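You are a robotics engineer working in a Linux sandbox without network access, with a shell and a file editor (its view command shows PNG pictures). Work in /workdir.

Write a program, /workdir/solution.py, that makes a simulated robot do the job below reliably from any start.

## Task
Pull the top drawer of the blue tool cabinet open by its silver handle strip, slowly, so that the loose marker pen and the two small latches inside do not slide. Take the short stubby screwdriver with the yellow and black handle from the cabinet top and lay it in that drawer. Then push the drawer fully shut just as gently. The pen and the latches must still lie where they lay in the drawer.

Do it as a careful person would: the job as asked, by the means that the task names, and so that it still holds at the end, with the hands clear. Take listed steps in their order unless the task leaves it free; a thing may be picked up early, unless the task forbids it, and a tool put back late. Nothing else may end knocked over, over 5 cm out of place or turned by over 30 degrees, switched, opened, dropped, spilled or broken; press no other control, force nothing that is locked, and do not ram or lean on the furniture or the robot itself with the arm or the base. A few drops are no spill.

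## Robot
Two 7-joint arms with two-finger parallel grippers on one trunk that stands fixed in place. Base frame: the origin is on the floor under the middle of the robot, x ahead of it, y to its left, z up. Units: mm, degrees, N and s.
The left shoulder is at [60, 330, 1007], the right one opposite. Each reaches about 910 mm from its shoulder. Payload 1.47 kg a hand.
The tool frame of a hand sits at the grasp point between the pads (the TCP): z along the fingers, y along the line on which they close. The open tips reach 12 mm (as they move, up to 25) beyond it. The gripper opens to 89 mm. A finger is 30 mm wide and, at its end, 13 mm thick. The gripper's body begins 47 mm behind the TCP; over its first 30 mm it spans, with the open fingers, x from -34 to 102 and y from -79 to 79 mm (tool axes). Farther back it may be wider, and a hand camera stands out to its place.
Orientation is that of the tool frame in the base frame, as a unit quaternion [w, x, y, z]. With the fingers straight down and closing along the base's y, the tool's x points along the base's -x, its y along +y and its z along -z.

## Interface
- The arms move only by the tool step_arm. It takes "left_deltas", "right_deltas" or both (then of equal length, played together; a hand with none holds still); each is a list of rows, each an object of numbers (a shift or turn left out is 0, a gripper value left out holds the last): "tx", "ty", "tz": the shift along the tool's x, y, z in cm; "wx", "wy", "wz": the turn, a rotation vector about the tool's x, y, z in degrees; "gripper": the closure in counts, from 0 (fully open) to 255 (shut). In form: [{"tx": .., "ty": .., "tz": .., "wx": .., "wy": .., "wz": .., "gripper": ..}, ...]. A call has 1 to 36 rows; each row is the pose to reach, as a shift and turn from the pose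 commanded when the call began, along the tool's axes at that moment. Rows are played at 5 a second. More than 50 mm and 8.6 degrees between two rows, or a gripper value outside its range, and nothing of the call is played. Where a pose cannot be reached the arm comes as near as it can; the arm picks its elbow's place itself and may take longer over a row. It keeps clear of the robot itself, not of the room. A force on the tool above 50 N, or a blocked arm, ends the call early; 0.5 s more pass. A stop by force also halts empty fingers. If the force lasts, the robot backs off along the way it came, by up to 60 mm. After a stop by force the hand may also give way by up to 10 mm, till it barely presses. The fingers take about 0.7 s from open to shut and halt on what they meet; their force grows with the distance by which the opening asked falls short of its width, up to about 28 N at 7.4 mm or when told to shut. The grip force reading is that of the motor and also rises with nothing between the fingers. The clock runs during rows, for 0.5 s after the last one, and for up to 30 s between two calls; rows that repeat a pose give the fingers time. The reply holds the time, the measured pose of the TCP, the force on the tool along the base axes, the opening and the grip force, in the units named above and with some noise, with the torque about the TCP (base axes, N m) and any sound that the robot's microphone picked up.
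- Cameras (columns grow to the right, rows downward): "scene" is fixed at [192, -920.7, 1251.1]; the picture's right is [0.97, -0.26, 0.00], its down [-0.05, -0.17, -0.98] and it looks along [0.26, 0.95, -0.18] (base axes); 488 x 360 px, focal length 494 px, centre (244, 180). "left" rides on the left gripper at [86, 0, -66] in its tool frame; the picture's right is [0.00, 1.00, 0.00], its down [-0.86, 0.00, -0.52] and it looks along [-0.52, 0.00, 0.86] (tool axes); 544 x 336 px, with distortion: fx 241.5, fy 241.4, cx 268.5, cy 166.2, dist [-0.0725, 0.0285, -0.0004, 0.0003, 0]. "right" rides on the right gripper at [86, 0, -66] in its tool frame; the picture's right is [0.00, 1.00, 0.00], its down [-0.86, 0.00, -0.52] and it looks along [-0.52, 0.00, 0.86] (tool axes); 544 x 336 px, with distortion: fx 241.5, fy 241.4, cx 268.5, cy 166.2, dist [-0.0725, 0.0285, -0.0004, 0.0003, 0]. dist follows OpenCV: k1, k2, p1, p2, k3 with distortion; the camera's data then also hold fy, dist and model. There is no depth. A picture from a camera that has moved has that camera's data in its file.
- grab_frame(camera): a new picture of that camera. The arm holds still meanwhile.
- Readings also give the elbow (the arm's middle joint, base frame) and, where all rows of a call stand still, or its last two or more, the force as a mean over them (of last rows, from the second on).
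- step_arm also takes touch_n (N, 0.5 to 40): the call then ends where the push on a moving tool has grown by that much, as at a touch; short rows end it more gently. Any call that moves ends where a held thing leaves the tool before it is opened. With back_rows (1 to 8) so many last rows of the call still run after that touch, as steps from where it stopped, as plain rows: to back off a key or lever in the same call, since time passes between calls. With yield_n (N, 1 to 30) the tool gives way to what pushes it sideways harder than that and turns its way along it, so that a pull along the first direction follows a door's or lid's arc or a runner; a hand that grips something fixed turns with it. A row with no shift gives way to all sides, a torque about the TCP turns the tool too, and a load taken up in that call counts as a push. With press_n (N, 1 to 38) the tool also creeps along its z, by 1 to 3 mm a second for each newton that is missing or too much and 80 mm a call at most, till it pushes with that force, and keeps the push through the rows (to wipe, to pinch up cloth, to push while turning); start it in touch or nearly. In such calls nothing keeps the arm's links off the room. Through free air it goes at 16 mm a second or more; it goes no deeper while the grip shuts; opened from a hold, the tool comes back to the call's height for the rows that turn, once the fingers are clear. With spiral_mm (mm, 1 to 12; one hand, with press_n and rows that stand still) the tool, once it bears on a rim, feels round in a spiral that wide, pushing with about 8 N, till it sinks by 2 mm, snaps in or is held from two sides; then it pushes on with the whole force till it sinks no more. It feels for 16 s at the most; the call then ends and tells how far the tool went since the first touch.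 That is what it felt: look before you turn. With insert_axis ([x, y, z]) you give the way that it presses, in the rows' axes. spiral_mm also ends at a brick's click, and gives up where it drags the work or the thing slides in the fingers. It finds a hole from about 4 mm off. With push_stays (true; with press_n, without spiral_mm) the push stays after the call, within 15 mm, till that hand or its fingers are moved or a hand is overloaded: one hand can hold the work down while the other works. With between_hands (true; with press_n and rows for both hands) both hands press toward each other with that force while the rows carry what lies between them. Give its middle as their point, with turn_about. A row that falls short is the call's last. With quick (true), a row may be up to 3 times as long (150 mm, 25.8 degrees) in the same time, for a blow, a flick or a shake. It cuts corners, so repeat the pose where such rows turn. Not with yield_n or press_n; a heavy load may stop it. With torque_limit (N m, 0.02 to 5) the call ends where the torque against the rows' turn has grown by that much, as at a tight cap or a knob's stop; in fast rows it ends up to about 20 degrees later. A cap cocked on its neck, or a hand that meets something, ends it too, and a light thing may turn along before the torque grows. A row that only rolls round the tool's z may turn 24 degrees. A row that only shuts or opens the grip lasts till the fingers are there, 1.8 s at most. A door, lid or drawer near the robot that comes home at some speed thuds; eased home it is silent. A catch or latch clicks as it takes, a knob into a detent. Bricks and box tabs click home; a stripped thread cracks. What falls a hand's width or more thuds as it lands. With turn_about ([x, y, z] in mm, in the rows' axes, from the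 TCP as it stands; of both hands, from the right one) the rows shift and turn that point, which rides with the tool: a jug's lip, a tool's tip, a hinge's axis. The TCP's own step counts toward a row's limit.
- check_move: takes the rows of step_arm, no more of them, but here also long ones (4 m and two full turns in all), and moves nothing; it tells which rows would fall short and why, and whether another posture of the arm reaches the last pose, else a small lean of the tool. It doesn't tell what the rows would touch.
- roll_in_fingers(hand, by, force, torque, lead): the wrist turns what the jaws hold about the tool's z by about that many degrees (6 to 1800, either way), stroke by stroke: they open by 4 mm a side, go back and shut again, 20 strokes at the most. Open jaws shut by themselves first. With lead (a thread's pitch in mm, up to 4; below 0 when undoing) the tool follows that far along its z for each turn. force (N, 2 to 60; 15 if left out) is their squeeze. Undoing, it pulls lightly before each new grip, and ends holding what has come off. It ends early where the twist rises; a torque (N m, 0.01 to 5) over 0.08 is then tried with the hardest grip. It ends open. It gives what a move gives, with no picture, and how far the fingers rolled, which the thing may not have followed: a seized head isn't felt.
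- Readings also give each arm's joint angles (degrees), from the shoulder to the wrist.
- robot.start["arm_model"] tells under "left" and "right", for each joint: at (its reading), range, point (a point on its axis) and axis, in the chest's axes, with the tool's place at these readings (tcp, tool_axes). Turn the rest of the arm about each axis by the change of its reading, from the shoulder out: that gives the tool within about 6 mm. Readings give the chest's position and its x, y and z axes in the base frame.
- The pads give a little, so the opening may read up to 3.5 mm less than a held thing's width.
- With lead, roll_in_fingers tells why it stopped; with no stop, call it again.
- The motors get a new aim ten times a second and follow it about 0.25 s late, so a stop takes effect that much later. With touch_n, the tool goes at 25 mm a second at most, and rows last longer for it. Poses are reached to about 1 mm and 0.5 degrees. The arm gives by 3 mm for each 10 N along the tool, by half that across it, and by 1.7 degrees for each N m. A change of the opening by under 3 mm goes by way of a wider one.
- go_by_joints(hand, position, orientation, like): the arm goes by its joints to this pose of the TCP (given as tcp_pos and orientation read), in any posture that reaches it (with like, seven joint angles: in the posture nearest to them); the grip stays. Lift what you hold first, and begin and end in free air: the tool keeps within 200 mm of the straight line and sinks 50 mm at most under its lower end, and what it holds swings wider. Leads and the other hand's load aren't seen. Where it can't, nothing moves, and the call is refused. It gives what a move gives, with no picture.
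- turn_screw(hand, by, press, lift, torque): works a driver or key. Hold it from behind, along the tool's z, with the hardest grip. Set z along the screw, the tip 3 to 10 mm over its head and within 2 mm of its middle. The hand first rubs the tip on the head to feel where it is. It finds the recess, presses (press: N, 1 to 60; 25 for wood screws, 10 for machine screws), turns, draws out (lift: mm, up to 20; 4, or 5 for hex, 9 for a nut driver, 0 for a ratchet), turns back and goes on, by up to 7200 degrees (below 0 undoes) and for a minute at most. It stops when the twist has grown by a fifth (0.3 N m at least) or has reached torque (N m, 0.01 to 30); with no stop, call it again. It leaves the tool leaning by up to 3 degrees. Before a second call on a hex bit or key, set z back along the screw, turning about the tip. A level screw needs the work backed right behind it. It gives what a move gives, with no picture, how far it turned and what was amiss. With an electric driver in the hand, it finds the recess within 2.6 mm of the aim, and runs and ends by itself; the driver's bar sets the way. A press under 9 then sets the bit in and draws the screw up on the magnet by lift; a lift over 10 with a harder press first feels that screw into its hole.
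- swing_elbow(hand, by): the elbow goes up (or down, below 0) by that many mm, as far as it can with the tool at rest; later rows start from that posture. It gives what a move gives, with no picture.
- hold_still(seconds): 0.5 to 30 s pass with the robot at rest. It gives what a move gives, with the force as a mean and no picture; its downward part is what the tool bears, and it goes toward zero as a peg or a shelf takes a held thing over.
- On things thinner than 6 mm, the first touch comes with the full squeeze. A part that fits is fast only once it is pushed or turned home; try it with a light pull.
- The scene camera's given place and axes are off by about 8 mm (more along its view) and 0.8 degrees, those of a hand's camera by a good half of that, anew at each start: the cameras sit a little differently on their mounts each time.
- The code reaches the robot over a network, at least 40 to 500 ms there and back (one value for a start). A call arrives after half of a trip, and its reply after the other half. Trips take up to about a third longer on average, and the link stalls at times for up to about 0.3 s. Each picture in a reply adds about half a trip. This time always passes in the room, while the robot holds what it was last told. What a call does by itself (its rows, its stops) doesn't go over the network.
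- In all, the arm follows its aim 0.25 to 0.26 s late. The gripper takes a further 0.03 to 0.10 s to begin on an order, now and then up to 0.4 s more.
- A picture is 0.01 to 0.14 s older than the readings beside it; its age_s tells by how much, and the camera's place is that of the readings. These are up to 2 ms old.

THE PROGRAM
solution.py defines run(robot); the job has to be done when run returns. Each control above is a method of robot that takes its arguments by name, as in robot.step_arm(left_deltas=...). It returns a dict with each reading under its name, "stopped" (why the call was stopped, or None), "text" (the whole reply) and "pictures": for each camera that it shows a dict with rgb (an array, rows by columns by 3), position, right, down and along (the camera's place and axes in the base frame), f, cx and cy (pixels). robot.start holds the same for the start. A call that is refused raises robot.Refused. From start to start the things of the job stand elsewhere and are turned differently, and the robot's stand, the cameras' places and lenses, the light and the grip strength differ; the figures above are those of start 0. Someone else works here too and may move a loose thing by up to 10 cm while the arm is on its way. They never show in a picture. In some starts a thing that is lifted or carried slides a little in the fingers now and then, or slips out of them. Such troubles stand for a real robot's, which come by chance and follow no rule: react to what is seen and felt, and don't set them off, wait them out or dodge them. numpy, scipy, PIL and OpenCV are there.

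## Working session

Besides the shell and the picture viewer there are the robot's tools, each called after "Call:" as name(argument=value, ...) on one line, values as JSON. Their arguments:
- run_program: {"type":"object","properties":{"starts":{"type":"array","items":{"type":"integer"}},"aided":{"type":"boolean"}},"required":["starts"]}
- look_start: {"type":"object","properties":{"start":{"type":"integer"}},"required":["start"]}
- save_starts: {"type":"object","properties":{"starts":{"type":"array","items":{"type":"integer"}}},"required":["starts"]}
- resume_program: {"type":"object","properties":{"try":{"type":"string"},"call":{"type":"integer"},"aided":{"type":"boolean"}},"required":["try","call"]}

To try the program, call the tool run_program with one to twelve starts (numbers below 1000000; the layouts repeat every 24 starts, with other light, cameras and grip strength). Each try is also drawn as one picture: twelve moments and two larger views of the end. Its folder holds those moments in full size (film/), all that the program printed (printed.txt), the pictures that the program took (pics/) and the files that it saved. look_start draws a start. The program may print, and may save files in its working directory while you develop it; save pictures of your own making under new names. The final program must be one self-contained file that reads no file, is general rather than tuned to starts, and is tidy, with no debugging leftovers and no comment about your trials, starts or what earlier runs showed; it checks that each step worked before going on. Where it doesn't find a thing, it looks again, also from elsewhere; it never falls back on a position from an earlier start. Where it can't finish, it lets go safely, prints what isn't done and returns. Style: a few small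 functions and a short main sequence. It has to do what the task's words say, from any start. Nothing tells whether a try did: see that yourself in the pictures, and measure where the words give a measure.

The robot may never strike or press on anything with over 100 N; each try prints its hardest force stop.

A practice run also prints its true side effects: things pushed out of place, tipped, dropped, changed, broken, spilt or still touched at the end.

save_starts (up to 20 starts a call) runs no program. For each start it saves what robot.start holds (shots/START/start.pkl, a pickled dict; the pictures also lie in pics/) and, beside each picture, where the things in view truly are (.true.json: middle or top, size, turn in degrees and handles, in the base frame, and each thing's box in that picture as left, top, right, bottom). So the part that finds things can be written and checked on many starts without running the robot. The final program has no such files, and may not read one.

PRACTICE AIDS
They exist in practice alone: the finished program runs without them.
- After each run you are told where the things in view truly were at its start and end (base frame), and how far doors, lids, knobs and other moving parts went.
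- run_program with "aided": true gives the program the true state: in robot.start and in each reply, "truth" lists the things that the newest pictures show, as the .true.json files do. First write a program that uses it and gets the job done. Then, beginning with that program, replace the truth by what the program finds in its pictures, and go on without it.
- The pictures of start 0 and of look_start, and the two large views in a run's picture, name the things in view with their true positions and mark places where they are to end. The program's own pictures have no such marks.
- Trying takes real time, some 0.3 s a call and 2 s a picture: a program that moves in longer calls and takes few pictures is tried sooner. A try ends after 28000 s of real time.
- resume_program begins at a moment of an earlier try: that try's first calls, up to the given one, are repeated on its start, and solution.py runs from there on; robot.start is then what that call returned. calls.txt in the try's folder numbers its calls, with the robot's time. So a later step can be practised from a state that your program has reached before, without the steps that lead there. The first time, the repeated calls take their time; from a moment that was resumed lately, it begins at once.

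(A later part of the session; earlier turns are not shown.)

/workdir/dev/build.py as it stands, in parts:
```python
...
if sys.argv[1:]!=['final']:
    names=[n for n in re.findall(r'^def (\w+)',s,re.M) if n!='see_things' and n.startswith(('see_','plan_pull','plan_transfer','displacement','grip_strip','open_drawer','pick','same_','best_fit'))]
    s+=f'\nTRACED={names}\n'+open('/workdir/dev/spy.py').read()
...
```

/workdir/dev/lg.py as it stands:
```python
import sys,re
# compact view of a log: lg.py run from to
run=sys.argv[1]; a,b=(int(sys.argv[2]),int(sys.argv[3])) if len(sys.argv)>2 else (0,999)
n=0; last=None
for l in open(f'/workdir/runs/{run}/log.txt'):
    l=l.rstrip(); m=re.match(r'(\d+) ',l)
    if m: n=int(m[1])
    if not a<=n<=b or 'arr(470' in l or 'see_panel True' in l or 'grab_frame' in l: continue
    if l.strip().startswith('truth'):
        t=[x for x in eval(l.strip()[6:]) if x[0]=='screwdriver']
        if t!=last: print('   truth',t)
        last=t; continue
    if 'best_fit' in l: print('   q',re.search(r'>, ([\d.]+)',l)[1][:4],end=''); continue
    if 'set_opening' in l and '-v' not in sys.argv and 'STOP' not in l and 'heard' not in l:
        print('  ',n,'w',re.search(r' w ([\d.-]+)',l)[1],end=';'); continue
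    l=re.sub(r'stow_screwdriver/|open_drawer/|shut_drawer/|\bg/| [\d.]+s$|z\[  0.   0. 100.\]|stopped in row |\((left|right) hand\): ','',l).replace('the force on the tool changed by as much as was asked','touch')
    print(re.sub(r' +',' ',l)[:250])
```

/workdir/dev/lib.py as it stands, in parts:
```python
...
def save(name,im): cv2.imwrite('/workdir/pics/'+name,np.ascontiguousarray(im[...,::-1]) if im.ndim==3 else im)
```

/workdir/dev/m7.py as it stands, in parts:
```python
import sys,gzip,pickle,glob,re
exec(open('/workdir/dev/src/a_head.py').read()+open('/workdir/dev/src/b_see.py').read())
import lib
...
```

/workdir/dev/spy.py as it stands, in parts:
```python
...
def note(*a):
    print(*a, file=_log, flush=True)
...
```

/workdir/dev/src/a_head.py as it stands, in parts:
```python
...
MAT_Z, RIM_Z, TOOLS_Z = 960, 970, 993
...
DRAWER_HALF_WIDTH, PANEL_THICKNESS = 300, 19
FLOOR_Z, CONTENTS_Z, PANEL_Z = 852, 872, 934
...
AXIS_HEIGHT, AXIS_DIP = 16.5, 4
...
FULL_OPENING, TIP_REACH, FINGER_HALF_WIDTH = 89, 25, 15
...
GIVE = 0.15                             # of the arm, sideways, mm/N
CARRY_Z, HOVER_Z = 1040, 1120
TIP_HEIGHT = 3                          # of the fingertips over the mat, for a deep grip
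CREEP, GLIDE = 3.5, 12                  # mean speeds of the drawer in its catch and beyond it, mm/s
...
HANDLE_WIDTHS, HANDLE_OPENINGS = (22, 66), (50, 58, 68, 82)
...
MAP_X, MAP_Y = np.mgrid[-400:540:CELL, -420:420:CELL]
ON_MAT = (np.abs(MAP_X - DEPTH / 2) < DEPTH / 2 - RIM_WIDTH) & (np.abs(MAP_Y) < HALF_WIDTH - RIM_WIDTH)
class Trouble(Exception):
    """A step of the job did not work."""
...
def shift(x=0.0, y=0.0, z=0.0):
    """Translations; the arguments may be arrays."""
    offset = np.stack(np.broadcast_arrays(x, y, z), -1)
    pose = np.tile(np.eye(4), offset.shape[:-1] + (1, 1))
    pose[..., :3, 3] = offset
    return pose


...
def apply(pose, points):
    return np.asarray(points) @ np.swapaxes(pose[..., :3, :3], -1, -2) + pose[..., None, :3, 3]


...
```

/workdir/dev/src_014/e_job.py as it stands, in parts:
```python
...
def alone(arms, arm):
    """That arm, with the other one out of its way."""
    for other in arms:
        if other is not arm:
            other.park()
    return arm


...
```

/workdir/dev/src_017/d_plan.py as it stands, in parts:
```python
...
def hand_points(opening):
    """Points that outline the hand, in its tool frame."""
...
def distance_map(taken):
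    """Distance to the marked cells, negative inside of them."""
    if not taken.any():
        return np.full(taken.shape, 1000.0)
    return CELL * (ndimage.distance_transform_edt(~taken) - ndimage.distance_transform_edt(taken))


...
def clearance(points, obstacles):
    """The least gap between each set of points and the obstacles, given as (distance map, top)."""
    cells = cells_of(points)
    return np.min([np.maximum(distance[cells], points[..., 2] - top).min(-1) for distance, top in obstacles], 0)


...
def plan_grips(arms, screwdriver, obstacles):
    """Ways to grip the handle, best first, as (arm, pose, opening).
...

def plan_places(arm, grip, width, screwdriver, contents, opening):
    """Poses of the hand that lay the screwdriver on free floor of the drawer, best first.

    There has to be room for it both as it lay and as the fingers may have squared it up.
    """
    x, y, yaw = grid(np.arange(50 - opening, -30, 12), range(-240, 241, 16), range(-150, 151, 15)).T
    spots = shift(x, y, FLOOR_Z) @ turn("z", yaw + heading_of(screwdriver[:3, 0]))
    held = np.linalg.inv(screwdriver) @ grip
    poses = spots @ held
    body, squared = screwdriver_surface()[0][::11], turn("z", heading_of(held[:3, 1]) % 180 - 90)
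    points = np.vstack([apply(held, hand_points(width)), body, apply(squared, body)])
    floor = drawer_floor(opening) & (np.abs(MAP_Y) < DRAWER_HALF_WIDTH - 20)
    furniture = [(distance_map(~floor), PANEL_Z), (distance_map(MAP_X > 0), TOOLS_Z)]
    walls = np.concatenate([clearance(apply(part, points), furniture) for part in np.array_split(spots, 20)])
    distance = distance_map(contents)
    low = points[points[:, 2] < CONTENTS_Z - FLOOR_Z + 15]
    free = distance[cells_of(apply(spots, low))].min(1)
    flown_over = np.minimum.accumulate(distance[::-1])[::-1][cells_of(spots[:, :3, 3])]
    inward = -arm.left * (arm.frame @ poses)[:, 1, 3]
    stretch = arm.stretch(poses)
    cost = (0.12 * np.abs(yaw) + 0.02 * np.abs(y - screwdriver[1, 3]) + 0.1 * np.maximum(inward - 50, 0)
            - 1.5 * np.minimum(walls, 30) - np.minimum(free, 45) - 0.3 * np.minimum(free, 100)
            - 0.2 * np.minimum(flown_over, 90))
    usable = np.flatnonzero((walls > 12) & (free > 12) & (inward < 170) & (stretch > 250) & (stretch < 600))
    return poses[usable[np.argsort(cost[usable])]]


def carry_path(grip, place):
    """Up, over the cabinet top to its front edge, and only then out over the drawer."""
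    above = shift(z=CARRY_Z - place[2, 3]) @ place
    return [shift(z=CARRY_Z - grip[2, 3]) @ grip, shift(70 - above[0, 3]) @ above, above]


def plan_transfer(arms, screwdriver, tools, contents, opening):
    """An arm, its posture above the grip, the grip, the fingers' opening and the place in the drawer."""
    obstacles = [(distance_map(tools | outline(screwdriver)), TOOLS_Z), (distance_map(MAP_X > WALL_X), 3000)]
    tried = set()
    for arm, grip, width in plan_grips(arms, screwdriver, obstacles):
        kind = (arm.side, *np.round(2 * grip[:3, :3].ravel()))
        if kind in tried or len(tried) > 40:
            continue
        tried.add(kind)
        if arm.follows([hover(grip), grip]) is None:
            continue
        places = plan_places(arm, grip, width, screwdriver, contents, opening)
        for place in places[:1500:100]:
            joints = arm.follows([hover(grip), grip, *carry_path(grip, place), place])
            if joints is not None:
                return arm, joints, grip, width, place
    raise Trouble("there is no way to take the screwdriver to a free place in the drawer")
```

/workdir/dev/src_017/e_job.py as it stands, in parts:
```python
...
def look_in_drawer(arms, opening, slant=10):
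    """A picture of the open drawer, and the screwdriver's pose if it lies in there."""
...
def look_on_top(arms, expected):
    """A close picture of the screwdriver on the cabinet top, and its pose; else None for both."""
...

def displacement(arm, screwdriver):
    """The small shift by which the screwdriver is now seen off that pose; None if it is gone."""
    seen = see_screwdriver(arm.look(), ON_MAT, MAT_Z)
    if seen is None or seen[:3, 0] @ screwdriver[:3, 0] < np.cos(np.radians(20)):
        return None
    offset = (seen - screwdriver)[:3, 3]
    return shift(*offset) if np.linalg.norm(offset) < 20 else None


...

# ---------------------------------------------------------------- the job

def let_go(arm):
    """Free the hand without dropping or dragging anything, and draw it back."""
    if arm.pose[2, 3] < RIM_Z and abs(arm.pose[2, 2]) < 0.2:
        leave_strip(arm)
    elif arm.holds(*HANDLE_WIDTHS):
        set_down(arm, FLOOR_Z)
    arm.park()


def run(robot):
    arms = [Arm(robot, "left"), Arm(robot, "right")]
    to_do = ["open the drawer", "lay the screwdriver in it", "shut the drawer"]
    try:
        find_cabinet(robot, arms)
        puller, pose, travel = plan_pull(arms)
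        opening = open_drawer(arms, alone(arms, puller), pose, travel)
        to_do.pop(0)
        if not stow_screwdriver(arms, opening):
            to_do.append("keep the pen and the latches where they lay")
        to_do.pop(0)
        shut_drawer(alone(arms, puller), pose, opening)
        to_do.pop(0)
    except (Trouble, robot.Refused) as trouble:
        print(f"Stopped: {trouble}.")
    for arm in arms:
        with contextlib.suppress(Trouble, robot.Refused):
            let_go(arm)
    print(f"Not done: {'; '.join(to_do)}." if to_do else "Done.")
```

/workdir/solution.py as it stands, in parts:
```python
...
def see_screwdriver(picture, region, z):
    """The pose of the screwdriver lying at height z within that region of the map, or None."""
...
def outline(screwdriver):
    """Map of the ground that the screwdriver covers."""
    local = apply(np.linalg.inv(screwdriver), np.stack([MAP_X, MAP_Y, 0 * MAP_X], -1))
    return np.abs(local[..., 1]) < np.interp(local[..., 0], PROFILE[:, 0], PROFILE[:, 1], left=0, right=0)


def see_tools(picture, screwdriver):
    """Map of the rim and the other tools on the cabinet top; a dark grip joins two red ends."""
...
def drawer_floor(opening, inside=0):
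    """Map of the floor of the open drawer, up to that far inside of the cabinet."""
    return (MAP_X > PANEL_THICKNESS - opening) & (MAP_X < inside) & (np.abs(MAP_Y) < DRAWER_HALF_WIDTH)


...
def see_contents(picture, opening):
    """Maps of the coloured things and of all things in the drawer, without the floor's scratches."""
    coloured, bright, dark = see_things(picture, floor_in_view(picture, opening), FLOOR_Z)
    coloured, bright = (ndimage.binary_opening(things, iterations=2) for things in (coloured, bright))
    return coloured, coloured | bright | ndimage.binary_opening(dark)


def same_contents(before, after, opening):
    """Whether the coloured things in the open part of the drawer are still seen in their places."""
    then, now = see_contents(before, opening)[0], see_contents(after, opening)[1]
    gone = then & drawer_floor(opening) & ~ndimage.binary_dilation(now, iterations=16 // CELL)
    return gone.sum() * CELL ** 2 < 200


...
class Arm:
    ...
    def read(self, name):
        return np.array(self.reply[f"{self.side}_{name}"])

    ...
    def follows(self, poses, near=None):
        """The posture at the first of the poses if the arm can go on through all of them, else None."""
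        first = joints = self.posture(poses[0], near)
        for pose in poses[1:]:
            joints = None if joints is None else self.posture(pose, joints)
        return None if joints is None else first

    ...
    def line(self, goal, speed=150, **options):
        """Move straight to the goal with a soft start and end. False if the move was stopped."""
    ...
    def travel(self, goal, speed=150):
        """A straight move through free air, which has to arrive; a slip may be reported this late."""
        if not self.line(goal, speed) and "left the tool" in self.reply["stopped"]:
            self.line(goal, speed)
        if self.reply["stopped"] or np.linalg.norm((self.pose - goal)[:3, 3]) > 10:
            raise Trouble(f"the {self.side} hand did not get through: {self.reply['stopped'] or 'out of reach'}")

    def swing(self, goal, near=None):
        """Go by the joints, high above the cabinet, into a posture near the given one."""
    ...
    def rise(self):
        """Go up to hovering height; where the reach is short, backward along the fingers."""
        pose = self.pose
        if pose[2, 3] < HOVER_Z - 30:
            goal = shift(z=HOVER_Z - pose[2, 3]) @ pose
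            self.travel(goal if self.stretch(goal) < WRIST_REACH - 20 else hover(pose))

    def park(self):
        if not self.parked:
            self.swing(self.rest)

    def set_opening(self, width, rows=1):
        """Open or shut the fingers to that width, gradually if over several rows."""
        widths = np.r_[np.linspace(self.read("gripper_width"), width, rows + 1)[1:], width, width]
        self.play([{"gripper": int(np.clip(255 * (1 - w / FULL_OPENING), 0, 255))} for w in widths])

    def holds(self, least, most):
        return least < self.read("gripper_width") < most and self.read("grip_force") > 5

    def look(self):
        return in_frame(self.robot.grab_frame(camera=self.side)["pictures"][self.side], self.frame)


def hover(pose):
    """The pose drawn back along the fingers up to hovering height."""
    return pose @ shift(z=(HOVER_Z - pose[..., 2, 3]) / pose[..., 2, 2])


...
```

View /tmp/m.png

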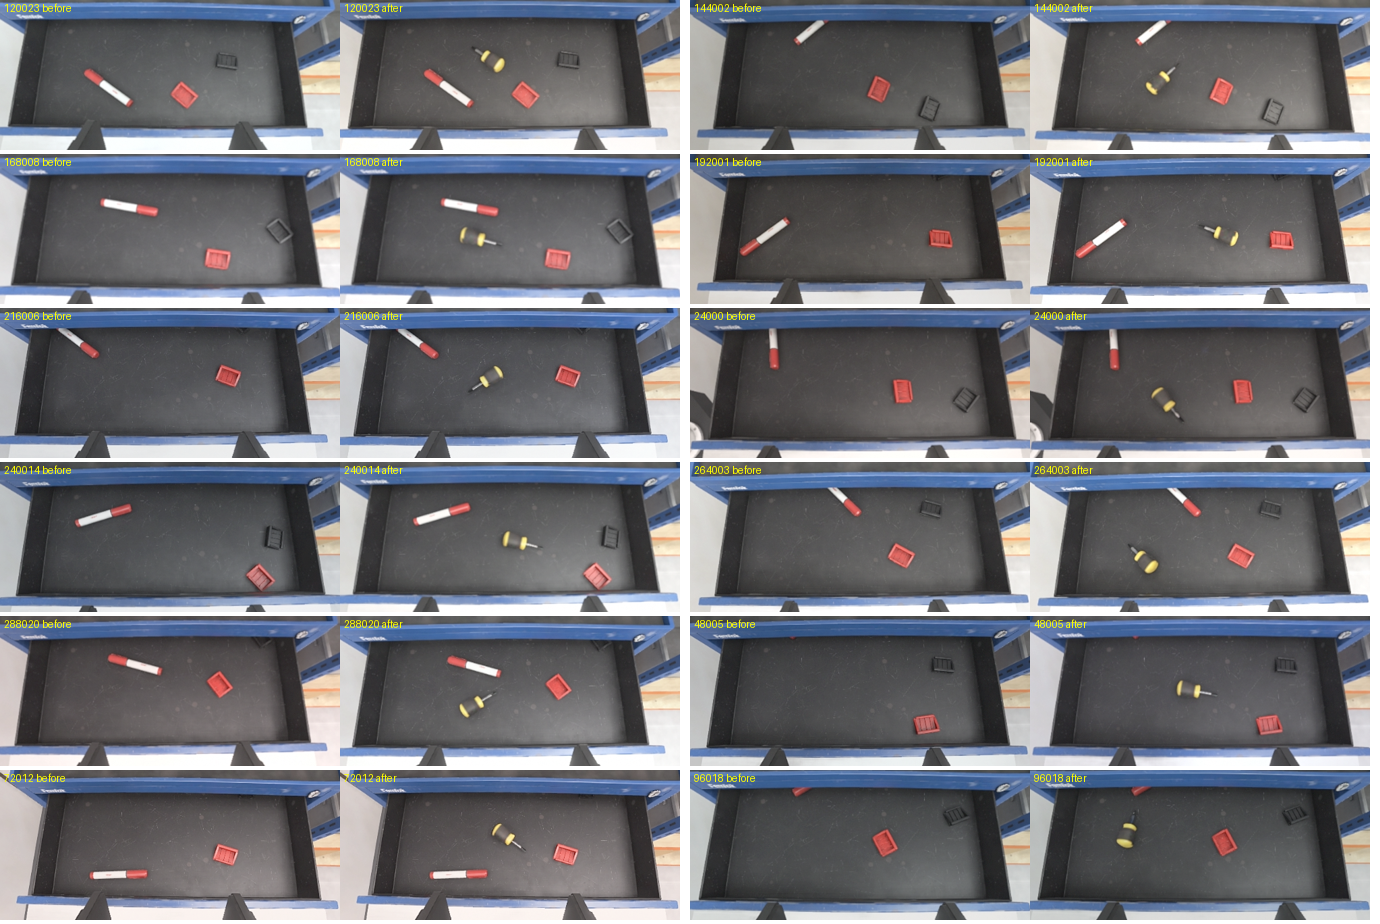

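View /workdir/runs/023_start168008/film.png

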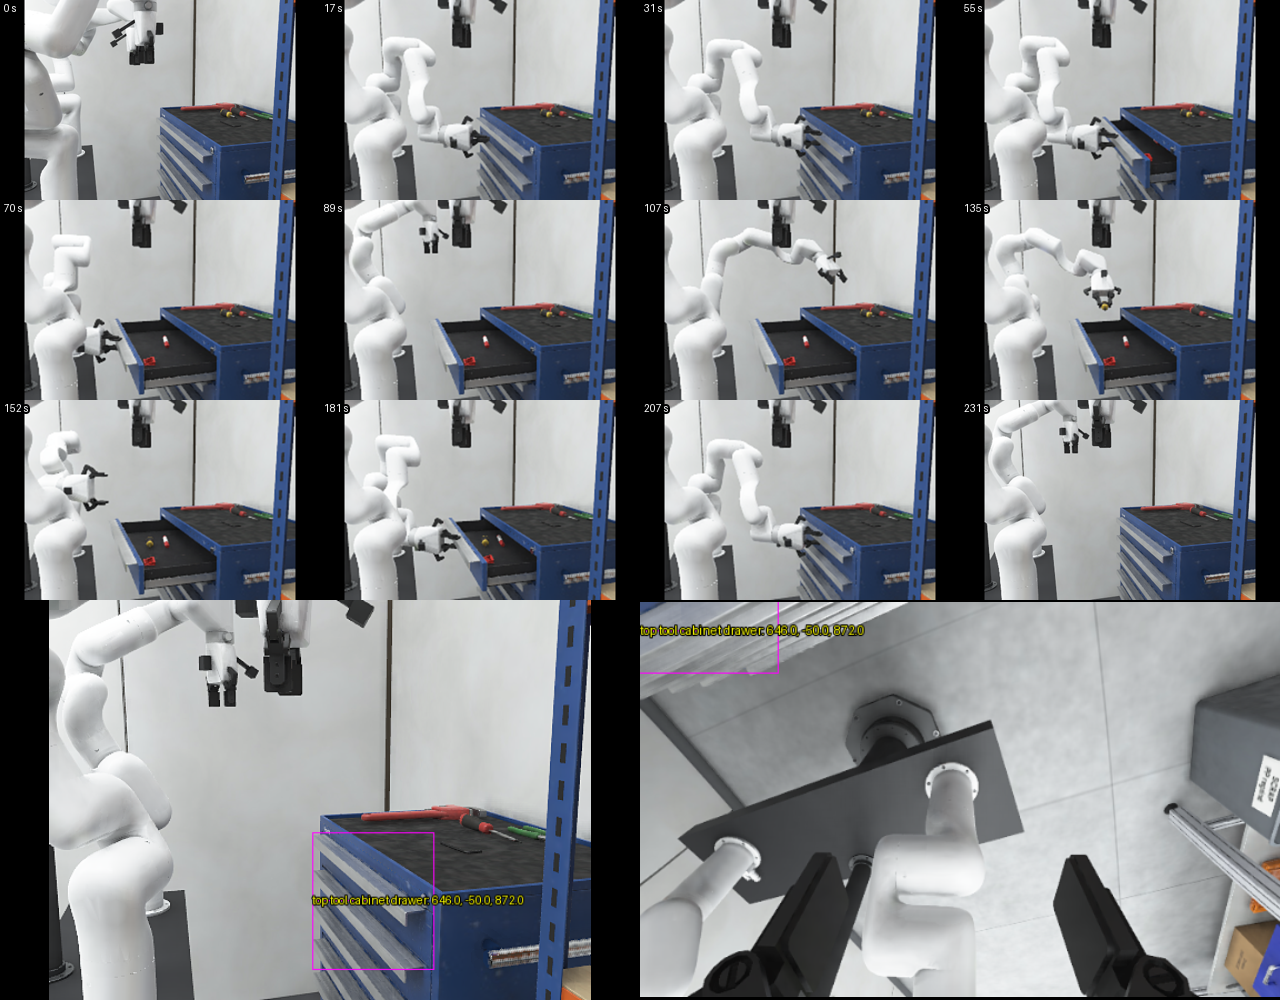

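```bash
cd /workdir/dev; cp -r src src_023; cp /workdir/solution.py solution_023.py; python3 - <<'E'
def sub(p,old,new):
    s=open(p).read(); assert s.count(old)==1,(p,old,s.count(old)); open(p,'w').write(s.replace(old,new))
sub('src/a_head.py','CARRY_Z, HOVER_Z = 1040, 1120\n','CARRY_Z, HOVER_Z, LOW_LIFT = 1040, 1120, 35\n')
p='src/d_plan.py'
sub(p,'''def plan_places(''','''def drawer_walls(opening):
    """The walls of the open drawer and the cabinet behind it, as obstacles."""
    floor = drawer_floor(opening) & (np.abs(MAP_Y) < DRAWER_HALF_WIDTH - 20)
    return [(distance_map(~floor), PANEL_Z), (distance_map(MAP_X > 0), TOOLS_Z)]


def at_ease(arm, poses):
    """Whether these poses in the drawer are neither too near, nor too far, nor too far across for the arm."""
    inward, stretch = -arm.left * (arm.frame @ poses)[..., 1, 3], arm.stretch(poses)
    return (inward < 170) & (stretch > 250) & (stretch < 600)


def plan_places(''')
sub(p,'''    floor = drawer_floor(opening) & (np.abs(MAP_Y) < DRAWER_HALF_WIDTH - 20)
    furniture = [(distance_map(~floor), PANEL_Z), (distance_map(MAP_X > 0), TOOLS_Z)]
''','''    furniture = drawer_walls(opening)
''')
sub(p,'''    stretch = arm.stretch(poses)
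    cost = (0.12''','''    cost = (0.12''')
sub(p,'''(free > 12) & (inward < 170) & (stretch > 250) & (stretch < 600))''','''(free > 12) & at_ease(arm, poses))''')
sub(p,'''    """Up, over the cabinet top to its front edge, and only then out over the drawer."""''','''    """Up, over the cabinet top to its front edge, only then out over the drawer, and most of the way down."""''')
sub(p,'''shift(70 - above[0, 3]) @ above, above]''','''shift(70 - above[0, 3]) @ above, above, shift(z=LOW_LIFT) @ place]''')
sub(p,'''    raise Trouble("there is no way to take the screwdriver to a free place in the drawer")
''','''    raise Trouble("there is no way to take the screwdriver to a free place in the drawer")


def plan_regrip(arms, screwdriver, contents, opening):
    """An arm, its posture, the grip and the fingers' opening within the drawer; None if there is no room."""
    own = outline(screwdriver)
    others = contents & ~ndimage.binary_dilation(own, iterations=4)
    around = [(distance_map(others), CONTENTS_Z), *drawer_walls(opening)]
    grips = plan_grips(arms, screwdriver, [(distance_map(own), FLOOR_Z + 2 * AXIS_HEIGHT), *around])
    for arm, grip, width in grips[:2000]:
        hand = [apply(grip @ shift(z=-way), hand_points(width if way < 60 else FULL_OPENING))
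                for way in range(0, 181, 30)]
        if at_ease(arm, grip) and clearance(np.vstack(hand), around) > 10:
            joints = arm.follows([hover(grip), grip])
            if joints is not None:
                return arm, joints, grip, width
    return None
''')
p='src/e_job.py'
s=open(p).read()
a=s.index('def displacement('); b=s.index('# ---------------------------------------------------------------- the job')
s=s[:a]+'''def displacement(arm, screwdriver, region):
    """The small shift by which the screwdriver is now seen off that pose; None if it is gone."""
    seen = see_screwdriver(arm.look(), region, screwdriver[2, 3])
    if seen is None or seen[:3, 0] @ screwdriver[:3, 0] < np.cos(np.radians(20)):
        return None
    offset = (seen - screwdriver)[:3, 3]
    return shift(*offset) if np.linalg.norm(offset) < 20 else None


def pick(arm, near, grip, width, screwdriver, region):
    """Grip the handle. False, with the hand drawn back, if it has been moved or was missed."""
    arm.swing(hover(grip), near)
    arm.travel(grip @ shift(z=-60))
    correction = displacement(arm, screwdriver, region)
    if correction is not None:
        grip = correction @ grip
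        arm.set_opening(width)
        arm.travel(grip @ shift(z=-45), 60)
        arm.line(grip, 15, touch_n=4)
        if arm.pose[2, 3] < grip[2, 3] + 5 and displacement(arm, correction @ screwdriver, region) is not None:
            arm.set_opening(0, rows=8)
            if arm.holds(*HANDLE_WIDTHS):
                return True
            arm.set_opening(width)
        arm.travel(grip @ shift(z=-60), 60)
    arm.set_opening(FULL_OPENING)
    return False


def set_down(arm, lowest):
    """Lower the hand till something bears its load, and let go. False if the load was lost before."""
    arm.line(shift(z=lowest - arm.pose[2, 3]) @ arm.pose, 10, touch_n=2.5)
    held = arm.holds(*HANDLE_WIDTHS)
    arm.set_opening(arm.read("gripper_width") + 6, rows=4)
    arm.set_opening(arm.read("gripper_width") + 12, rows=2)
    arm.travel(shift(z=40) @ arm.pose, 40)
    return held


def lay(arm, path):
    """Carry the screwdriver along the path and set it down below its end. False if it slipped out."""
    for pose in path:
        arrived = arm.line(pose, 70)
        if not arm.holds(*HANDLE_WIDTHS):
            break
        if not arrived or np.linalg.norm((arm.pose - pose)[:3, 3]) > 10:
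            raise Trouble(f"the carry did not get through: {arm.reply['stopped'] or 'out of reach'}")
    laid = arm.holds(*HANDLE_WIDTHS) and set_down(arm, path[-1][2, 3] - LOW_LIFT - 8)
    if not laid:
        print("The screwdriver slipped out of the fingers.")
    arm.rise()
    arm.set_opening(FULL_OPENING)
    return laid


def bring_screwdriver(arms, drawer, opening):
    """Move the screwdriver till it is seen in the drawer; returns whether it was laid, that picture and its pose."""
    screwdriver, stowed, laid = None, None, False
    for _ in range(10):
        top, screwdriver = look_on_top(arms, screwdriver)
        if screwdriver is None:
            drawer, stowed = look_in_drawer(arms, opening, 30)
        else:
            tools, contents = see_tools(top, screwdriver), see_contents(drawer, opening)[1]
            arm, near, grip, width, place = plan_transfer(arms, screwdriver, tools, contents, opening)
            if pick(alone(arms, arm), near, grip, width, screwdriver, ON_MAT):
                laid = lay(arm, carry_path(arm.pose, place))
                drawer, stowed = look_in_drawer(arms, opening)
        if stowed is not None:
            return laid, drawer, stowed
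        if screwdriver is None:
            raise Trouble("the screwdriver was not found")
    raise Trouble("the screwdriver could not be moved")


def stow_screwdriver(arms, opening):
    """Lay the screwdriver in the drawer, taking it up again if it fell in; returns what is amiss."""
    first, _ = look_in_drawer(arms, opening)
    laid, drawer, stowed = bring_screwdriver(arms, first, opening)
    for _ in range(3):
        plan = not laid and stowed is not None and plan_regrip(arms, stowed, see_contents(drawer, opening)[1], opening)
        if not plan:
            break
        arm, near, grip, width = plan
        if pick(alone(arms, arm), near, grip, width, stowed, drawer_floor(opening)):
            laid = lay(arm, [shift(z=LOW_LIFT) @ arm.pose])
        drawer, stowed = look_in_drawer(arms, opening)
    checks = {"lay the screwdriver down by hand, as it lies in the drawer where it fell": laid,
              "keep the pen and the latches where they lay": same_contents(first, drawer, opening)}
    return [what for what, passed in checks.items() if not passed]


'''+s[b:]
open(p,'w').write(s)
sub(p,'''        if not stow_screwdriver(arms, opening):
            to_do.append("keep the pen and the latches where they lay")
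''','''        to_do += stow_screwdriver(arms, opening)
''')
sub(p,'''        set_down(arm, FLOOR_Z)
    arm.park()''','''        set_down(arm, FLOOR_Z)
    arm.park()''')
sub('build.py',"'plan_transfer',","'plan_transfer','plan_regrip',")
E
python3 build.py; cat > inject2.py <<'E'

# a slip over the drawer, once
_lay, _did = lay, []
def lay(arm, path):
    if not _did and len(path) > 1:
        _did.append(1)
        rng = np.random.default_rng(int(abs(arm.robot.start['left_ft_force'][0] * 1000 + arm.pose[0, 3] * 100)))
        u = rng.uniform(0.6, 2.0)
        pts = [path[0], path[1]] + ([path[2]] if u > 1 else [])
        a, b = (path[2], path[3]) if u > 1 else (path[1], path[2])
        pts.append(shift(*((b - a)[:3, 3] * (u % 1))) @ a)
        for pose in pts:
            arm.line(pose, 70)
            if not arm.holds(*HANDLE_WIDTHS):
                _did.clear(); return _lay(arm, [arm.pose])
        note('   INJECT at', arm.pose[:3, 3])
        arm.set_opening(arm.read('gripper_width') + 10); arm.set_opening(0)
        return _lay(arm, [arm.pose])
    return _lay(arm, path)
E
cat inject2.py >> /workdir/solution.py; awk 'length>120' src/*.py; python3 -c "import ast;ast.parse(open('/workdir/solution.py').read())"
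```

```text
(no output)
```

Call:
run_program(starts=[60,61,62,63,64,65,66,67,68,69,70,71], aided=true)

```text
start 60: the program ran to its end; ended at 273 s after 91 calls; force stops 0; side effects: stubby screwdriver was dropped, not set down; picture: runs/024_start60/film.png
truly, at the start (base frame, mm): top tool cabinet drawer middle [646.0, 50.0, 872.0], slid to 0.0 (shut 0.0, open 375.0); stubby screwdriver middle [831.0, -16.0, 976.0], turned -122.0 degrees; hex key middle [617.0, -190.0, 962.0], turned -84.0 degrees; flat screwdriver middle [748.0, -92.0, 975.0], turned -86.0 degrees
truly, at the end (base frame, mm): top tool cabinet drawer middle [646.0, 50.0, 872.0], slid to 0.0 (shut 0.0, open 375.0); stubby screwdriver middle [755.0, -10.0, 862.0], turned -48.0 degrees
truly, parts that move: top tool cabinet drawer slides from 0 (shut) to 375 (open) mm: 0 at the start, 0 to 239.6 on the way, 0 at the end; second tool cabinet drawer slides from 0 (shut) to 375 (open) mm: 0 at the start, 0 to 0 on the way, 0 at the end; third tool cabinet drawer slides from 0 (shut) to 375 (open) mm: 0 at the start, 0 to 0 on the way, 0 at the end; fourth tool cabinet drawer slides from 0 (shut) to 375 (open) mm: 0 at the start, 0 to 0 on the way, 0 at the end
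The screwdriver slipped out of the fingers.
The screwdriver slipped out of the fingers.
Not done: lay the screwdriver down by hand, as it lies in the drawer where it fell.

start 61: the program ran to its end; ended at 211 s after 72 calls; force stops 0; side effects: none; picture: runs/024_start61/film.png
truly, at the start (base frame, mm): top tool cabinet drawer middle [696.0, 0.0, 872.0], slid to 0.0 (shut 0.0, open 375.0); stubby screwdriver middle [643.0, 86.0, 976.0], turned -168.0 degrees; hex key middle [667.0, -28.0, 962.0], turned -84.0 degrees
truly, at the end (base frame, mm): top tool cabinet drawer middle [696.0, 0.0, 872.0], slid to -0.0 (shut 0.0, open 375.0); stubby screwdriver middle [788.0, -42.0, 864.0], turned -71.0 degrees; latch middle [676.0, -107.0, 859.0], turned -85.0 degrees; latch middle [767.0, -254.0, 859.0], turned -154.0 degrees
truly, parts that move: top tool cabinet drawer slides from 0 (shut) to 375 (open) mm: 0 at the start, 0 to 238.9 on the way, -0 at the end; second tool cabinet drawer slides from 0 (shut) to 375 (open) mm: 0 at the start, 0 to 0 on the way, 0 at the end; third tool cabinet drawer slides from 0 (shut) to 375 (open) mm: 0 at the start, 0 to 0 on the way, 0 at the end; fourth tool cabinet drawer slides from 0 (shut) to 375 (open) mm: 0 at the start, 0 to 0 on the way, 0 at the end
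The screwdriver slipped out of the fingers.
Not done: lay the screwdriver down by hand, as it lies in the drawer where it fell.

start 62: the program ran to its end; ended at 264 s after 97 calls; force stops 0; side effects: none; picture: runs/024_start62/film.png
truly, at the start (base frame, mm): top tool cabinet drawer middle [646.0, -100.0, 872.0], slid to 0.0 (shut 0.0, open 375.0); stubby screwdriver middle [636.0, -94.0, 976.0], turned -102.0 degrees; hex key middle [584.0, -160.0, 962.0], turned -84.0 degrees; flat screwdriver middle [715.0, -63.0, 975.0], turned -86.0 degrees
truly, at the end (base frame, mm): top tool cabinet drawer middle [646.0, -100.0, 872.0], slid to -0.0 (shut 0.0, open 375.0); latch middle [567.0, -304.0, 859.0], turned -139.0 degrees; latch middle [661.0, -351.0, 859.0], turned -14.0 degrees; marker pen middle [718.0, 56.0, 861.0], turned -73.0 degrees
truly, parts that move: top tool cabinet drawer slides from 0 (shut) to 375 (open) mm: 0 at the start, 0 to 237.9 on the way, -0 at the end; second tool cabinet drawer slides from 0 (shut) to 375 (open) mm: 0 at the start, 0 to 0 on the way, 0 at the end; third tool cabinet drawer slides from 0 (shut) to 375 (open) mm: 0 at the start, 0 to 0 on the way, 0 at the end; fourth tool cabinet drawer slides from 0 (shut) to 375 (open) mm: 0 at the start, 0 to 0 on the way, 0 at the end
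The screwdriver slipped out of the fingers.
Done.

start 63: the program ran to its end; ended at 254 s after 90 calls; force stops 0; side effects: none; picture: runs/024_start63/film.png
truly, at the start (base frame, mm): top tool cabinet drawer middle [696.0, 0.0, 872.0], slid to 0.0 (shut 0.0, open 375.0); stubby screwdriver middle [679.0, 94.0, 976.0], turned -17.0 degrees; hex key middle [667.0, -150.0, 962.0], turned -84.0 degrees
truly, at the end (base frame, mm): top tool cabinet drawer middle [696.0, 0.0, 872.0], slid to 0.0 (shut 0.0, open 375.0); stubby screwdriver middle [674.0, -12.0, 869.0], turned -124.0 degrees; latch middle [719.0, -83.0, 859.0], turned 85.0 degrees; latch middle [642.0, -263.0, 859.0], turned -50.0 degrees; marker pen middle [814.0, 105.0, 861.0], turned -1.0 degrees
truly, parts that move: top tool cabinet drawer slides from 0 (shut) to 375 (open) mm: 0 at the start, 0 to 238.1 on the way, 0 at the end; second tool cabinet drawer slides from 0 (shut) to 375 (open) mm: 0 at the start, 0 to 0 on the way, 0 at the end; third tool cabinet drawer slides from 0 (shut) to 375 (open) mm: 0 at the start, 0 to 0 on the way, 0 at the end; fourth tool cabinet drawer slides from 0 (shut) to 375 (open) mm: 0 at the start, 0 to 0 on the way, 0 at the end
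The screwdriver slipped out of the fingers.
Done.

start 64: the program ran to its end; ended at 225 s after 96 calls; force stops 0; side effects: none; picture: runs/024_start64/film.png
truly, at the start (base frame, mm): top tool cabinet drawer middle [646.0, -50.0, 872.0], slid to 0.0 (shut 0.0, open 375.0); stubby screwdriver middle [597.0, -93.0, 976.0], turned 27.0 degrees; hex key middle [685.0, -110.0, 962.0], turned -84.0 degrees
truly, at the end (base frame, mm): top tool cabinet drawer middle [408.0, -50.0, 872.0], slid to 237.7 (shut 0.0, open 375.0); stubby screwdriver middle [597.0, -93.0, 976.0], turned 27.0 degrees; top tool cabinet drawer inside top [498.0, -50.0, 852.0], turned -90.0 degrees; latch middle [442.0, -154.0, 859.0], turned 140.0 degrees; latch middle [397.0, -309.0, 859.0], turned -57.0 degrees
truly, parts that move: top tool cabinet drawer slides from 0 (shut) to 375 (open) mm: 0 at the start, 0 to 237.7 on the way, 237.7 at the end; second tool cabinet drawer slides from 0 (shut) to 375 (open) mm: 0 at the start, 0 to 0 on the way, 0 at the end; third tool cabinet drawer slides from 0 (shut) to 375 (open) mm: 0 at the start, 0 to 0 on the way, 0 at the end; fourth tool cabinet drawer slides from 0 (shut) to 375 (open) mm: 0 at the start, 0 to 0 on the way, 0 at the end
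Stopped: the screwdriver could not be moved.
Not done: lay the screwdriver in it; shut the drawer.

start 65: the program ran to its end; ended at 256 s after 89 calls; force stops 0; side effects: none; picture: runs/024_start65/film.png
truly, at the start (base frame, mm): top tool cabinet drawer middle [646.0, -50.0, 872.0], slid to 0.0 (shut 0.0, open 375.0); stubby screwdriver middle [653.0, -187.0, 976.0], turned 77.0 degrees
truly, at the end (base frame, mm): top tool cabinet drawer middle [646.0, -50.0, 872.0], slid to -0.0 (shut 0.0, open 375.0); stubby screwdriver middle [666.0, 46.0, 869.0], turned 64.0 degrees; latch middle [610.0, -202.0, 859.0], turned 141.0 degrees; latch middle [786.0, -297.0, 859.0], turned 38.0 degrees
truly, parts that move: top tool cabinet drawer slides from 0 (shut) to 375 (open) mm: 0 at the start, 0 to 239.6 on the way, -0 at the end; second tool cabinet drawer slides from 0 (shut) to 375 (open) mm: 0 at the start, 0 to 0 on the way, 0 at the end; third tool cabinet drawer slides from 0 (shut) to 375 (open) mm: 0 at the start, 0 to 0 on the way, 0 at the end; fourth tool cabinet drawer slides from 0 (shut) to 375 (open) mm: 0 at the start, 0 to 0 on the way, 0 at the end
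The screwdriver slipped out of the fingers.
Done.

start 66: the program ran to its end; ended at 268 s after 88 calls; force stops 0; side effects: none; picture: runs/024_start66/film.png
truly, at the start (base frame, mm): top tool cabinet drawer middle [696.0, 0.0, 872.0], slid to 0.0 (shut 0.0, open 375.0); stubby screwdriver middle [829.0, -144.0, 976.0], turned -39.0 degrees
truly, at the end (base frame, mm): top tool cabinet drawer middle [696.0, 0.0, 872.0], slid to 0.0 (shut 0.0, open 375.0); latch middle [713.0, -66.0, 859.0], turned -154.0 degrees; latch middle [786.0, -245.0, 859.0], turned 112.0 degrees; marker pen middle [879.0, 99.0, 861.0], turned 124.0 degrees
truly, parts that move: top tool cabinet drawer slides from 0 (shut) to 375 (open) mm: 0 at the start, 0 to 238.8 on the way, 0 at the end; second tool cabinet drawer slides from 0 (shut) to 375 (open) mm: 0 at the start, 0 to 0 on the way, 0 at the end; third tool cabinet drawer slides from 0 (shut) to 375 (open) mm: 0 at the start, 0 to 0 on the way, 0 at the end; fourth tool cabinet drawer slides from 0 (shut) to 375 (open) mm: 0 at the start, 0 to 0 on the way, 0 at the end
The screwdriver slipped out of the fingers.
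Done.

start 67: the program ran to its end; ended at 242 s after 90 calls; force stops 0; side effects: none; picture: runs/024_start67/film.png
truly, at the start (base frame, mm): top tool cabinet drawer middle [646.0, -50.0, 872.0], slid to 0.0 (shut 0.0, open 375.0); stubby screwdriver middle [647.0, -87.0, 976.0], turned -42.0 degrees; hex key middle [617.0, -224.0, 962.0], turned -84.0 degrees
truly, at the end (base frame, mm): top tool cabinet drawer middle [646.0, -50.0, 872.0], slid to -0.0 (shut 0.0, open 375.0); stubby screwdriver middle [692.0, -110.0, 869.0], turned -143.0 degrees; latch middle [613.0, -89.0, 859.0], turned -73.0 degrees; latch middle [642.0, -193.0, 859.0], turned 136.0 degrees; marker pen middle [642.0, 126.0, 861.0], turned -83.0 degrees
truly, parts that move: top tool cabinet drawer slides from 0 (shut) to 375 (open) mm: 0 at the start, 0 to 239.3 on the way, -0 at the end; second tool cabinet drawer slides from 0 (shut) to 375 (open) mm: 0 at the start, 0 to 0 on the way, 0 at the end; third tool cabinet drawer slides from 0 (shut) to 375 (open) mm: 0 at the start, 0 to 0 on the way, 0 at the end; fourth tool cabinet drawer slides from 0 (shut) to 375 (open) mm: 0 at the start, 0 to 0 on the way, 0 at the end
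The screwdriver slipped out of the fingers.
Done.

start 68: the program ran to its end; ended at 274 s after 97 calls; force stops 0; side effects: red latch was pushed out of place; picture: runs/024_start68/film.png
truly, at the start (base frame, mm): top tool cabinet drawer middle [646.0, 0.0, 872.0], slid to 0.0 (shut 0.0, open 375.0); stubby screwdriver middle [642.0, 46.0, 976.0], turned -102.0 degrees; hex key middle [617.0, -238.0, 962.0], turned -84.0 degrees
truly, at the end (base frame, mm): top tool cabinet drawer middle [646.0, 0.0, 872.0], slid to -0.0 (shut 0.0, open 375.0); stubby screwdriver middle [598.0, -220.0, 869.0], turned -96.0 degrees; latch middle [708.0, -215.0, 859.0], turned -122.0 degrees; latch middle [805.0, -259.0, 859.0], turned -151.0 degrees; marker pen middle [727.0, 68.0, 861.0], turned 73.0 degrees
truly, parts that move: top tool cabinet drawer slides from 0 (shut) to 375 (open) mm: 0 at the start, 0 to 240.1 on the way, -0 at the end; second tool cabinet drawer slides from 0 (shut) to 375 (open) mm: 0 at the start, 0 to 0 on the way, 0 at the end; third tool cabinet drawer slides from 0 (shut) to 375 (open) mm: 0 at the start, 0 to 0 on the way, 0 at the end; fourth tool cabinet drawer slides from 0 (shut) to 375 (open) mm: 0 at the start, 0 to 0 on the way, 0 at the end
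The screwdriver slipped out of the fingers.
Not done: keep the pen and the latches where they lay.

start 69: the program ran to its end; ended at 249 s after 90 calls; force stops 0; side effects: none; picture: runs/024_start69/film.png
truly, at the start (base frame, mm): top tool cabinet drawer middle [646.0, -50.0, 872.0], slid to 0.0 (shut 0.0, open 375.0); stubby screwdriver middle [600.0, -2.0, 976.0], turned -154.0 degrees; hex key middle [617.0, -277.0, 962.0], turned -84.0 degrees
truly, at the end (base frame, mm): top tool cabinet drawer middle [646.0, -50.0, 872.0], slid to 0.0 (shut 0.0, open 375.0); stubby screwdriver middle [599.0, 43.0, 874.0], turned -119.0 degrees; latch middle [633.0, -119.0, 859.0], turned -20.0 degrees; latch middle [570.0, -278.0, 859.0], turned 175.0 degrees; marker pen middle [608.0, 14.0, 860.0], turned -16.0 degrees
truly, parts that move: top tool cabinet drawer slides from 0 (shut) to 375 (open) mm: 0 at the start, 0 to 237.2 on the way, 0 at the end; second tool cabinet drawer slides from 0 (shut) to 375 (open) mm: 0 at the start, 0 to 0 on the way, 0 at the end; third tool cabinet drawer slides from 0 (shut) to 375 (open) mm: 0 at the start, 0 to 0 on the way, 0 at the end; fourth tool cabinet drawer slides from 0 (shut) to 375 (open) mm: 0 at the start, 0 to 0 on the way, 0 at the end
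The screwdriver slipped out of the fingers.
Not done: keep the pen and the latches where they lay.

start 70: the program ran to its end; ended at 158 s after 61 calls; force stops 0; side effects: stubby screwdriver was dropped, not set down; picture: runs/024_start70/film.png
truly, at the start (base frame, mm): top tool cabinet drawer middle [646.0, 0.0, 872.0], slid to 0.0 (shut 0.0, open 375.0); stubby screwdriver middle [651.0, -19.0, 976.0], turned -91.0 degrees; hex key middle [706.0, -60.0, 962.0], turned -84.0 degrees
truly, at the end (base frame, mm): top tool cabinet drawer middle [408.0, 0.0, 872.0], slid to 238.4 (shut 0.0, open 375.0); top tool cabinet drawer inside top [498.0, 0.0, 852.0], turned -90.0 degrees; latch middle [370.0, -165.0, 859.0], turned -105.0 degrees; latch middle [380.0, -271.0, 859.0], turned 89.0 degrees; marker pen middle [347.0, 214.0, 861.0], turned -76.0 degrees
truly, parts that move: top tool cabinet drawer slides from 0 (shut) to 375 (open) mm: 0 at the start, 0 to 238.4 on the way, 238.4 at the end; second tool cabinet drawer slides from 0 (shut) to 375 (open) mm: 0 at the start, 0 to 0 on the way, 0 at the end; third tool cabinet drawer slides from 0 (shut) to 375 (open) mm: 0 at the start, 0 to 0 on the way, 0 at the end; fourth tool cabinet drawer slides from 0 (shut) to 375 (open) mm: 0 at the start, 0 to 0 on the way, 0 at the end
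The screwdriver slipped out of the fingers.
Stopped: it found no way there; nothing moved.
Not done: lay the screwdriver in it; shut the drawer.

start 71: the program ran to its end; ended at 263 s after 89 calls; force stops 0; side effects: none; picture: runs/024_start71/film.png
truly, at the start (base frame, mm): top tool cabinet drawer middle [646.0, -50.0, 872.0], slid to 0.0 (shut 0.0, open 375.0); stubby screwdriver middle [738.0, 44.0, 976.0], turned 83.0 degrees; hex key middle [617.0, -226.0, 962.0], turned -84.0 degrees
truly, at the end (base frame, mm): top tool cabinet drawer middle [646.0, -50.0, 872.0], slid to -0.0 (shut 0.0, open 375.0); latch middle [606.0, -106.0, 859.0], turned -131.0 degrees; latch middle [693.0, -214.0, 859.0], turned 82.0 degrees; marker pen middle [624.0, 70.0, 861.0], turned 55.0 degrees
truly, parts that move: top tool cabinet drawer slides from 0 (shut) to 375 (open) mm: 0 at the start, 0 to 237 on the way, -0 at the end; second tool cabinet drawer slides from 0 (shut) to 375 (open) mm: 0 at the start, 0 to 0 on the way, 0 at the end; third tool cabinet drawer slides from 0 (shut) to 375 (open) mm: 0 at the start, 0 to 0 on the way, 0 at the end; fourth tool cabinet drawer slides from 0 (shut) to 375 (open) mm: 0 at the start, 0 to 0 on the way, 0 at the end
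The screwdriver slipped out of the fingers.
Done.
```

```bash
cd /workdir; python3 dev/lg.py 024_start64 21 45 | cut -c1-240; python3 - <<'E'
from PIL import Image
import glob
g=[f for f in sorted(glob.glob('runs/024_start64/pics/*.png')) if '000_' not in f]
W=Image.new('RGB',(1088,672))
for i,f in enumerate(g[1:5]): W.paste(Image.open(f).convert('RGB'),((i%2)*544,(i//2)*336))
W.save('/tmp/m.png'); print(g[:6])
E
```

```text
21 t75.3 look_in_drawer/look_at/swing l [284.3, -44.1, 1125.2] F [-1.3, -0.3, -0.8] w 88.8 G 0.0 q [65, -20, 11, 121, -38, 71, 86]
   truth [('screwdriver', [597.0, -93.0, 976.0], 27.0)]
 > see_screwdriver None
23 t78.1 look_at/alone/park/swing l [279.5, 420.4, 1267.2] F [-0.6, 0.8, -0.8] w 88.8 G 0.0 q [-21, -31, -1, 93, 0, 118, -2]
24 t80.7 bring_screwdriver/look_on_top/look_at/swing r [620.5, -46.8, 1256.4] F [1.0, -0.3, -0.1] w 89.0 G 0.1 q [30, 12, 5, 67, -22, 71, 36]
   q 0.81 > see_screwdriver <[ 63.1 -53.9 960. ] x[90. 44. 0.] >
26 t83.8 bring_screwdriver/look_on_top/look_at/swing r [542.8, -115.3, 1129.3] F [-0.4, -0.8, 0.0] w 89.0 G 0.0 q [23, -13, 1, 116, 0, 46, 0]
   q 0.77 > see_screwdriver <[ 60.3 -56.1 960. ] x[88. 48. 0.] >
 > plan_transfer (right, [23.9 20.7 0. 64.8 -0. 94.5 -4.4], <[ 60.3 -56.1 987.1] x[88. 48. 0.] z[ 0. -0. -100.]>, 58, <[-105.6 64. 879.1] x[52. 85. 0.] z[ 0. -0. -100.]>)
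28 t91.6 bring_screwdriver/pick/swing r [576.0, -102.4, 1120.1] F [0.3, 0.0, 0.2] w 89.0 G 0.1 q [23, 21, 1, 65, 0, 94, -4]
29 t93.2 pick/travel/line r [574.9, -102.4, 1047.2] F [-0.2, 0.6, -0.6] w 89.0 G 0.1 q [23, 17, 1, 82, 0, 81, -4]
   q 0.59 > see_screwdriver <[ 63.4 -52.6 960. ] x[-90. -43. 0.] >
 > displacement None
   31 w 89.0; > pick False
32 t96.5 rise/travel/line r [574.4, -102.5, 1119.0] F [0.4, 0.3, 0.9] w 89.0 G 0.1 q [23, 20, 2, 65, -1, 94, -4]
33 t98.2 bring_screwdriver/look_on_top/look_at/swing r [539.9, -118.1, 1129.3] F [0.3, -1.0, -0.8] w 89.0 G 0.1 q [22, -14, 2, 117, 1, 46, 0]
   q 0.78 > see_screwdriver <[ 59.2 -54.9 960. ] x[89. 45. 0.] >
 > plan_transfer (right, [24.1 20.5 0. 65. -0. 94.4 -2.4], <[ 59.2 -54.9 987.1] x[89. 45. 0.] z[ 0. -0. -100.]>, 58, <[-129.6 64. 879.1] x[75. 67. 0.] z[ 0. -0. -100.]>)
35 t104.4 bring_screwdriver/pick/swing r [575.1, -100.5, 1119.8] F [0.6, 0.1, -0.6] w 89.0 G 0.1 q [22, 21, 2, 64, -1, 95, -2]
36 t106.1 pick/travel/line r [576.5, -102.2, 1048.5] F [-0.1, -0.6, 0.2] w 89.0 G 0.0 q [22, 17, 2, 82, -1, 81, -2]
   q 0.61 > see_screwdriver <[ 63.9 -53.1 960. ] x[-90. -43. 0.] >
 > displacement None
   38 w 89.0; > pick False
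39 t109.4 rise/travel/line r [576.0, -101.0, 1117.9] F [0.2, -0.2, -0.2] w 89.0 G 0.0 q [22, 20, 2, 66, -1, 94, -2]
40 t111.2 bring_screwdriver/look_on_top/look_at/swing r [538.7, -116.9, 1129.3] F [-0.1, 0.3, 0.5] w 89.0 G 0.0 q [21, -14, 2, 117, 1, 46, 0]
   q 0.69 > see_screwdriver <[ 60.9 -54.6 960. ] x[89. 45. 0.] >
 > plan_transfer (right, [24. 21. 0. 64.4 -0. 94.6 -2.4], <[ 60.9 -54.6 987.1] x[89. 45. 0.] z[ 0. -0. -100.]>, 68, <[-129.6 80. 879.1] x[75. 67. 0.] z[ 0. -0. -100.]>)
42 t118.6 bring_screwdriver/pick/swing r [575.6, -100.2, 1119.8] F [-0.5, -0.3, -0.3] w 89.0 G 0.0 q [22, 21, 3, 65, -1, 94, -2]
43 t120.2 pick/travel/line r [577.1, -100.0, 1047.5] F [0.3, -0.9, -0.3] w 89.0 G 0.0 q [22, 18, 3, 81, -1, 81, -2]
   q 0.59 > see_screwdriver <[ 64.3 -52.5 960. ] x[-90. -43. 0.] >
 > displacement None
   45 w 89.0; > pick False
['runs/024_start64/pics/033_left.png', 'runs/024_start64/pics/037_right.png', 'runs/024_start64/pics/039_right.png', 'runs/024_start64/pics/043_right.png', 'runs/024_start64/pics/048_right.png', 'runs/024_start64/pics/052_right.png']
```

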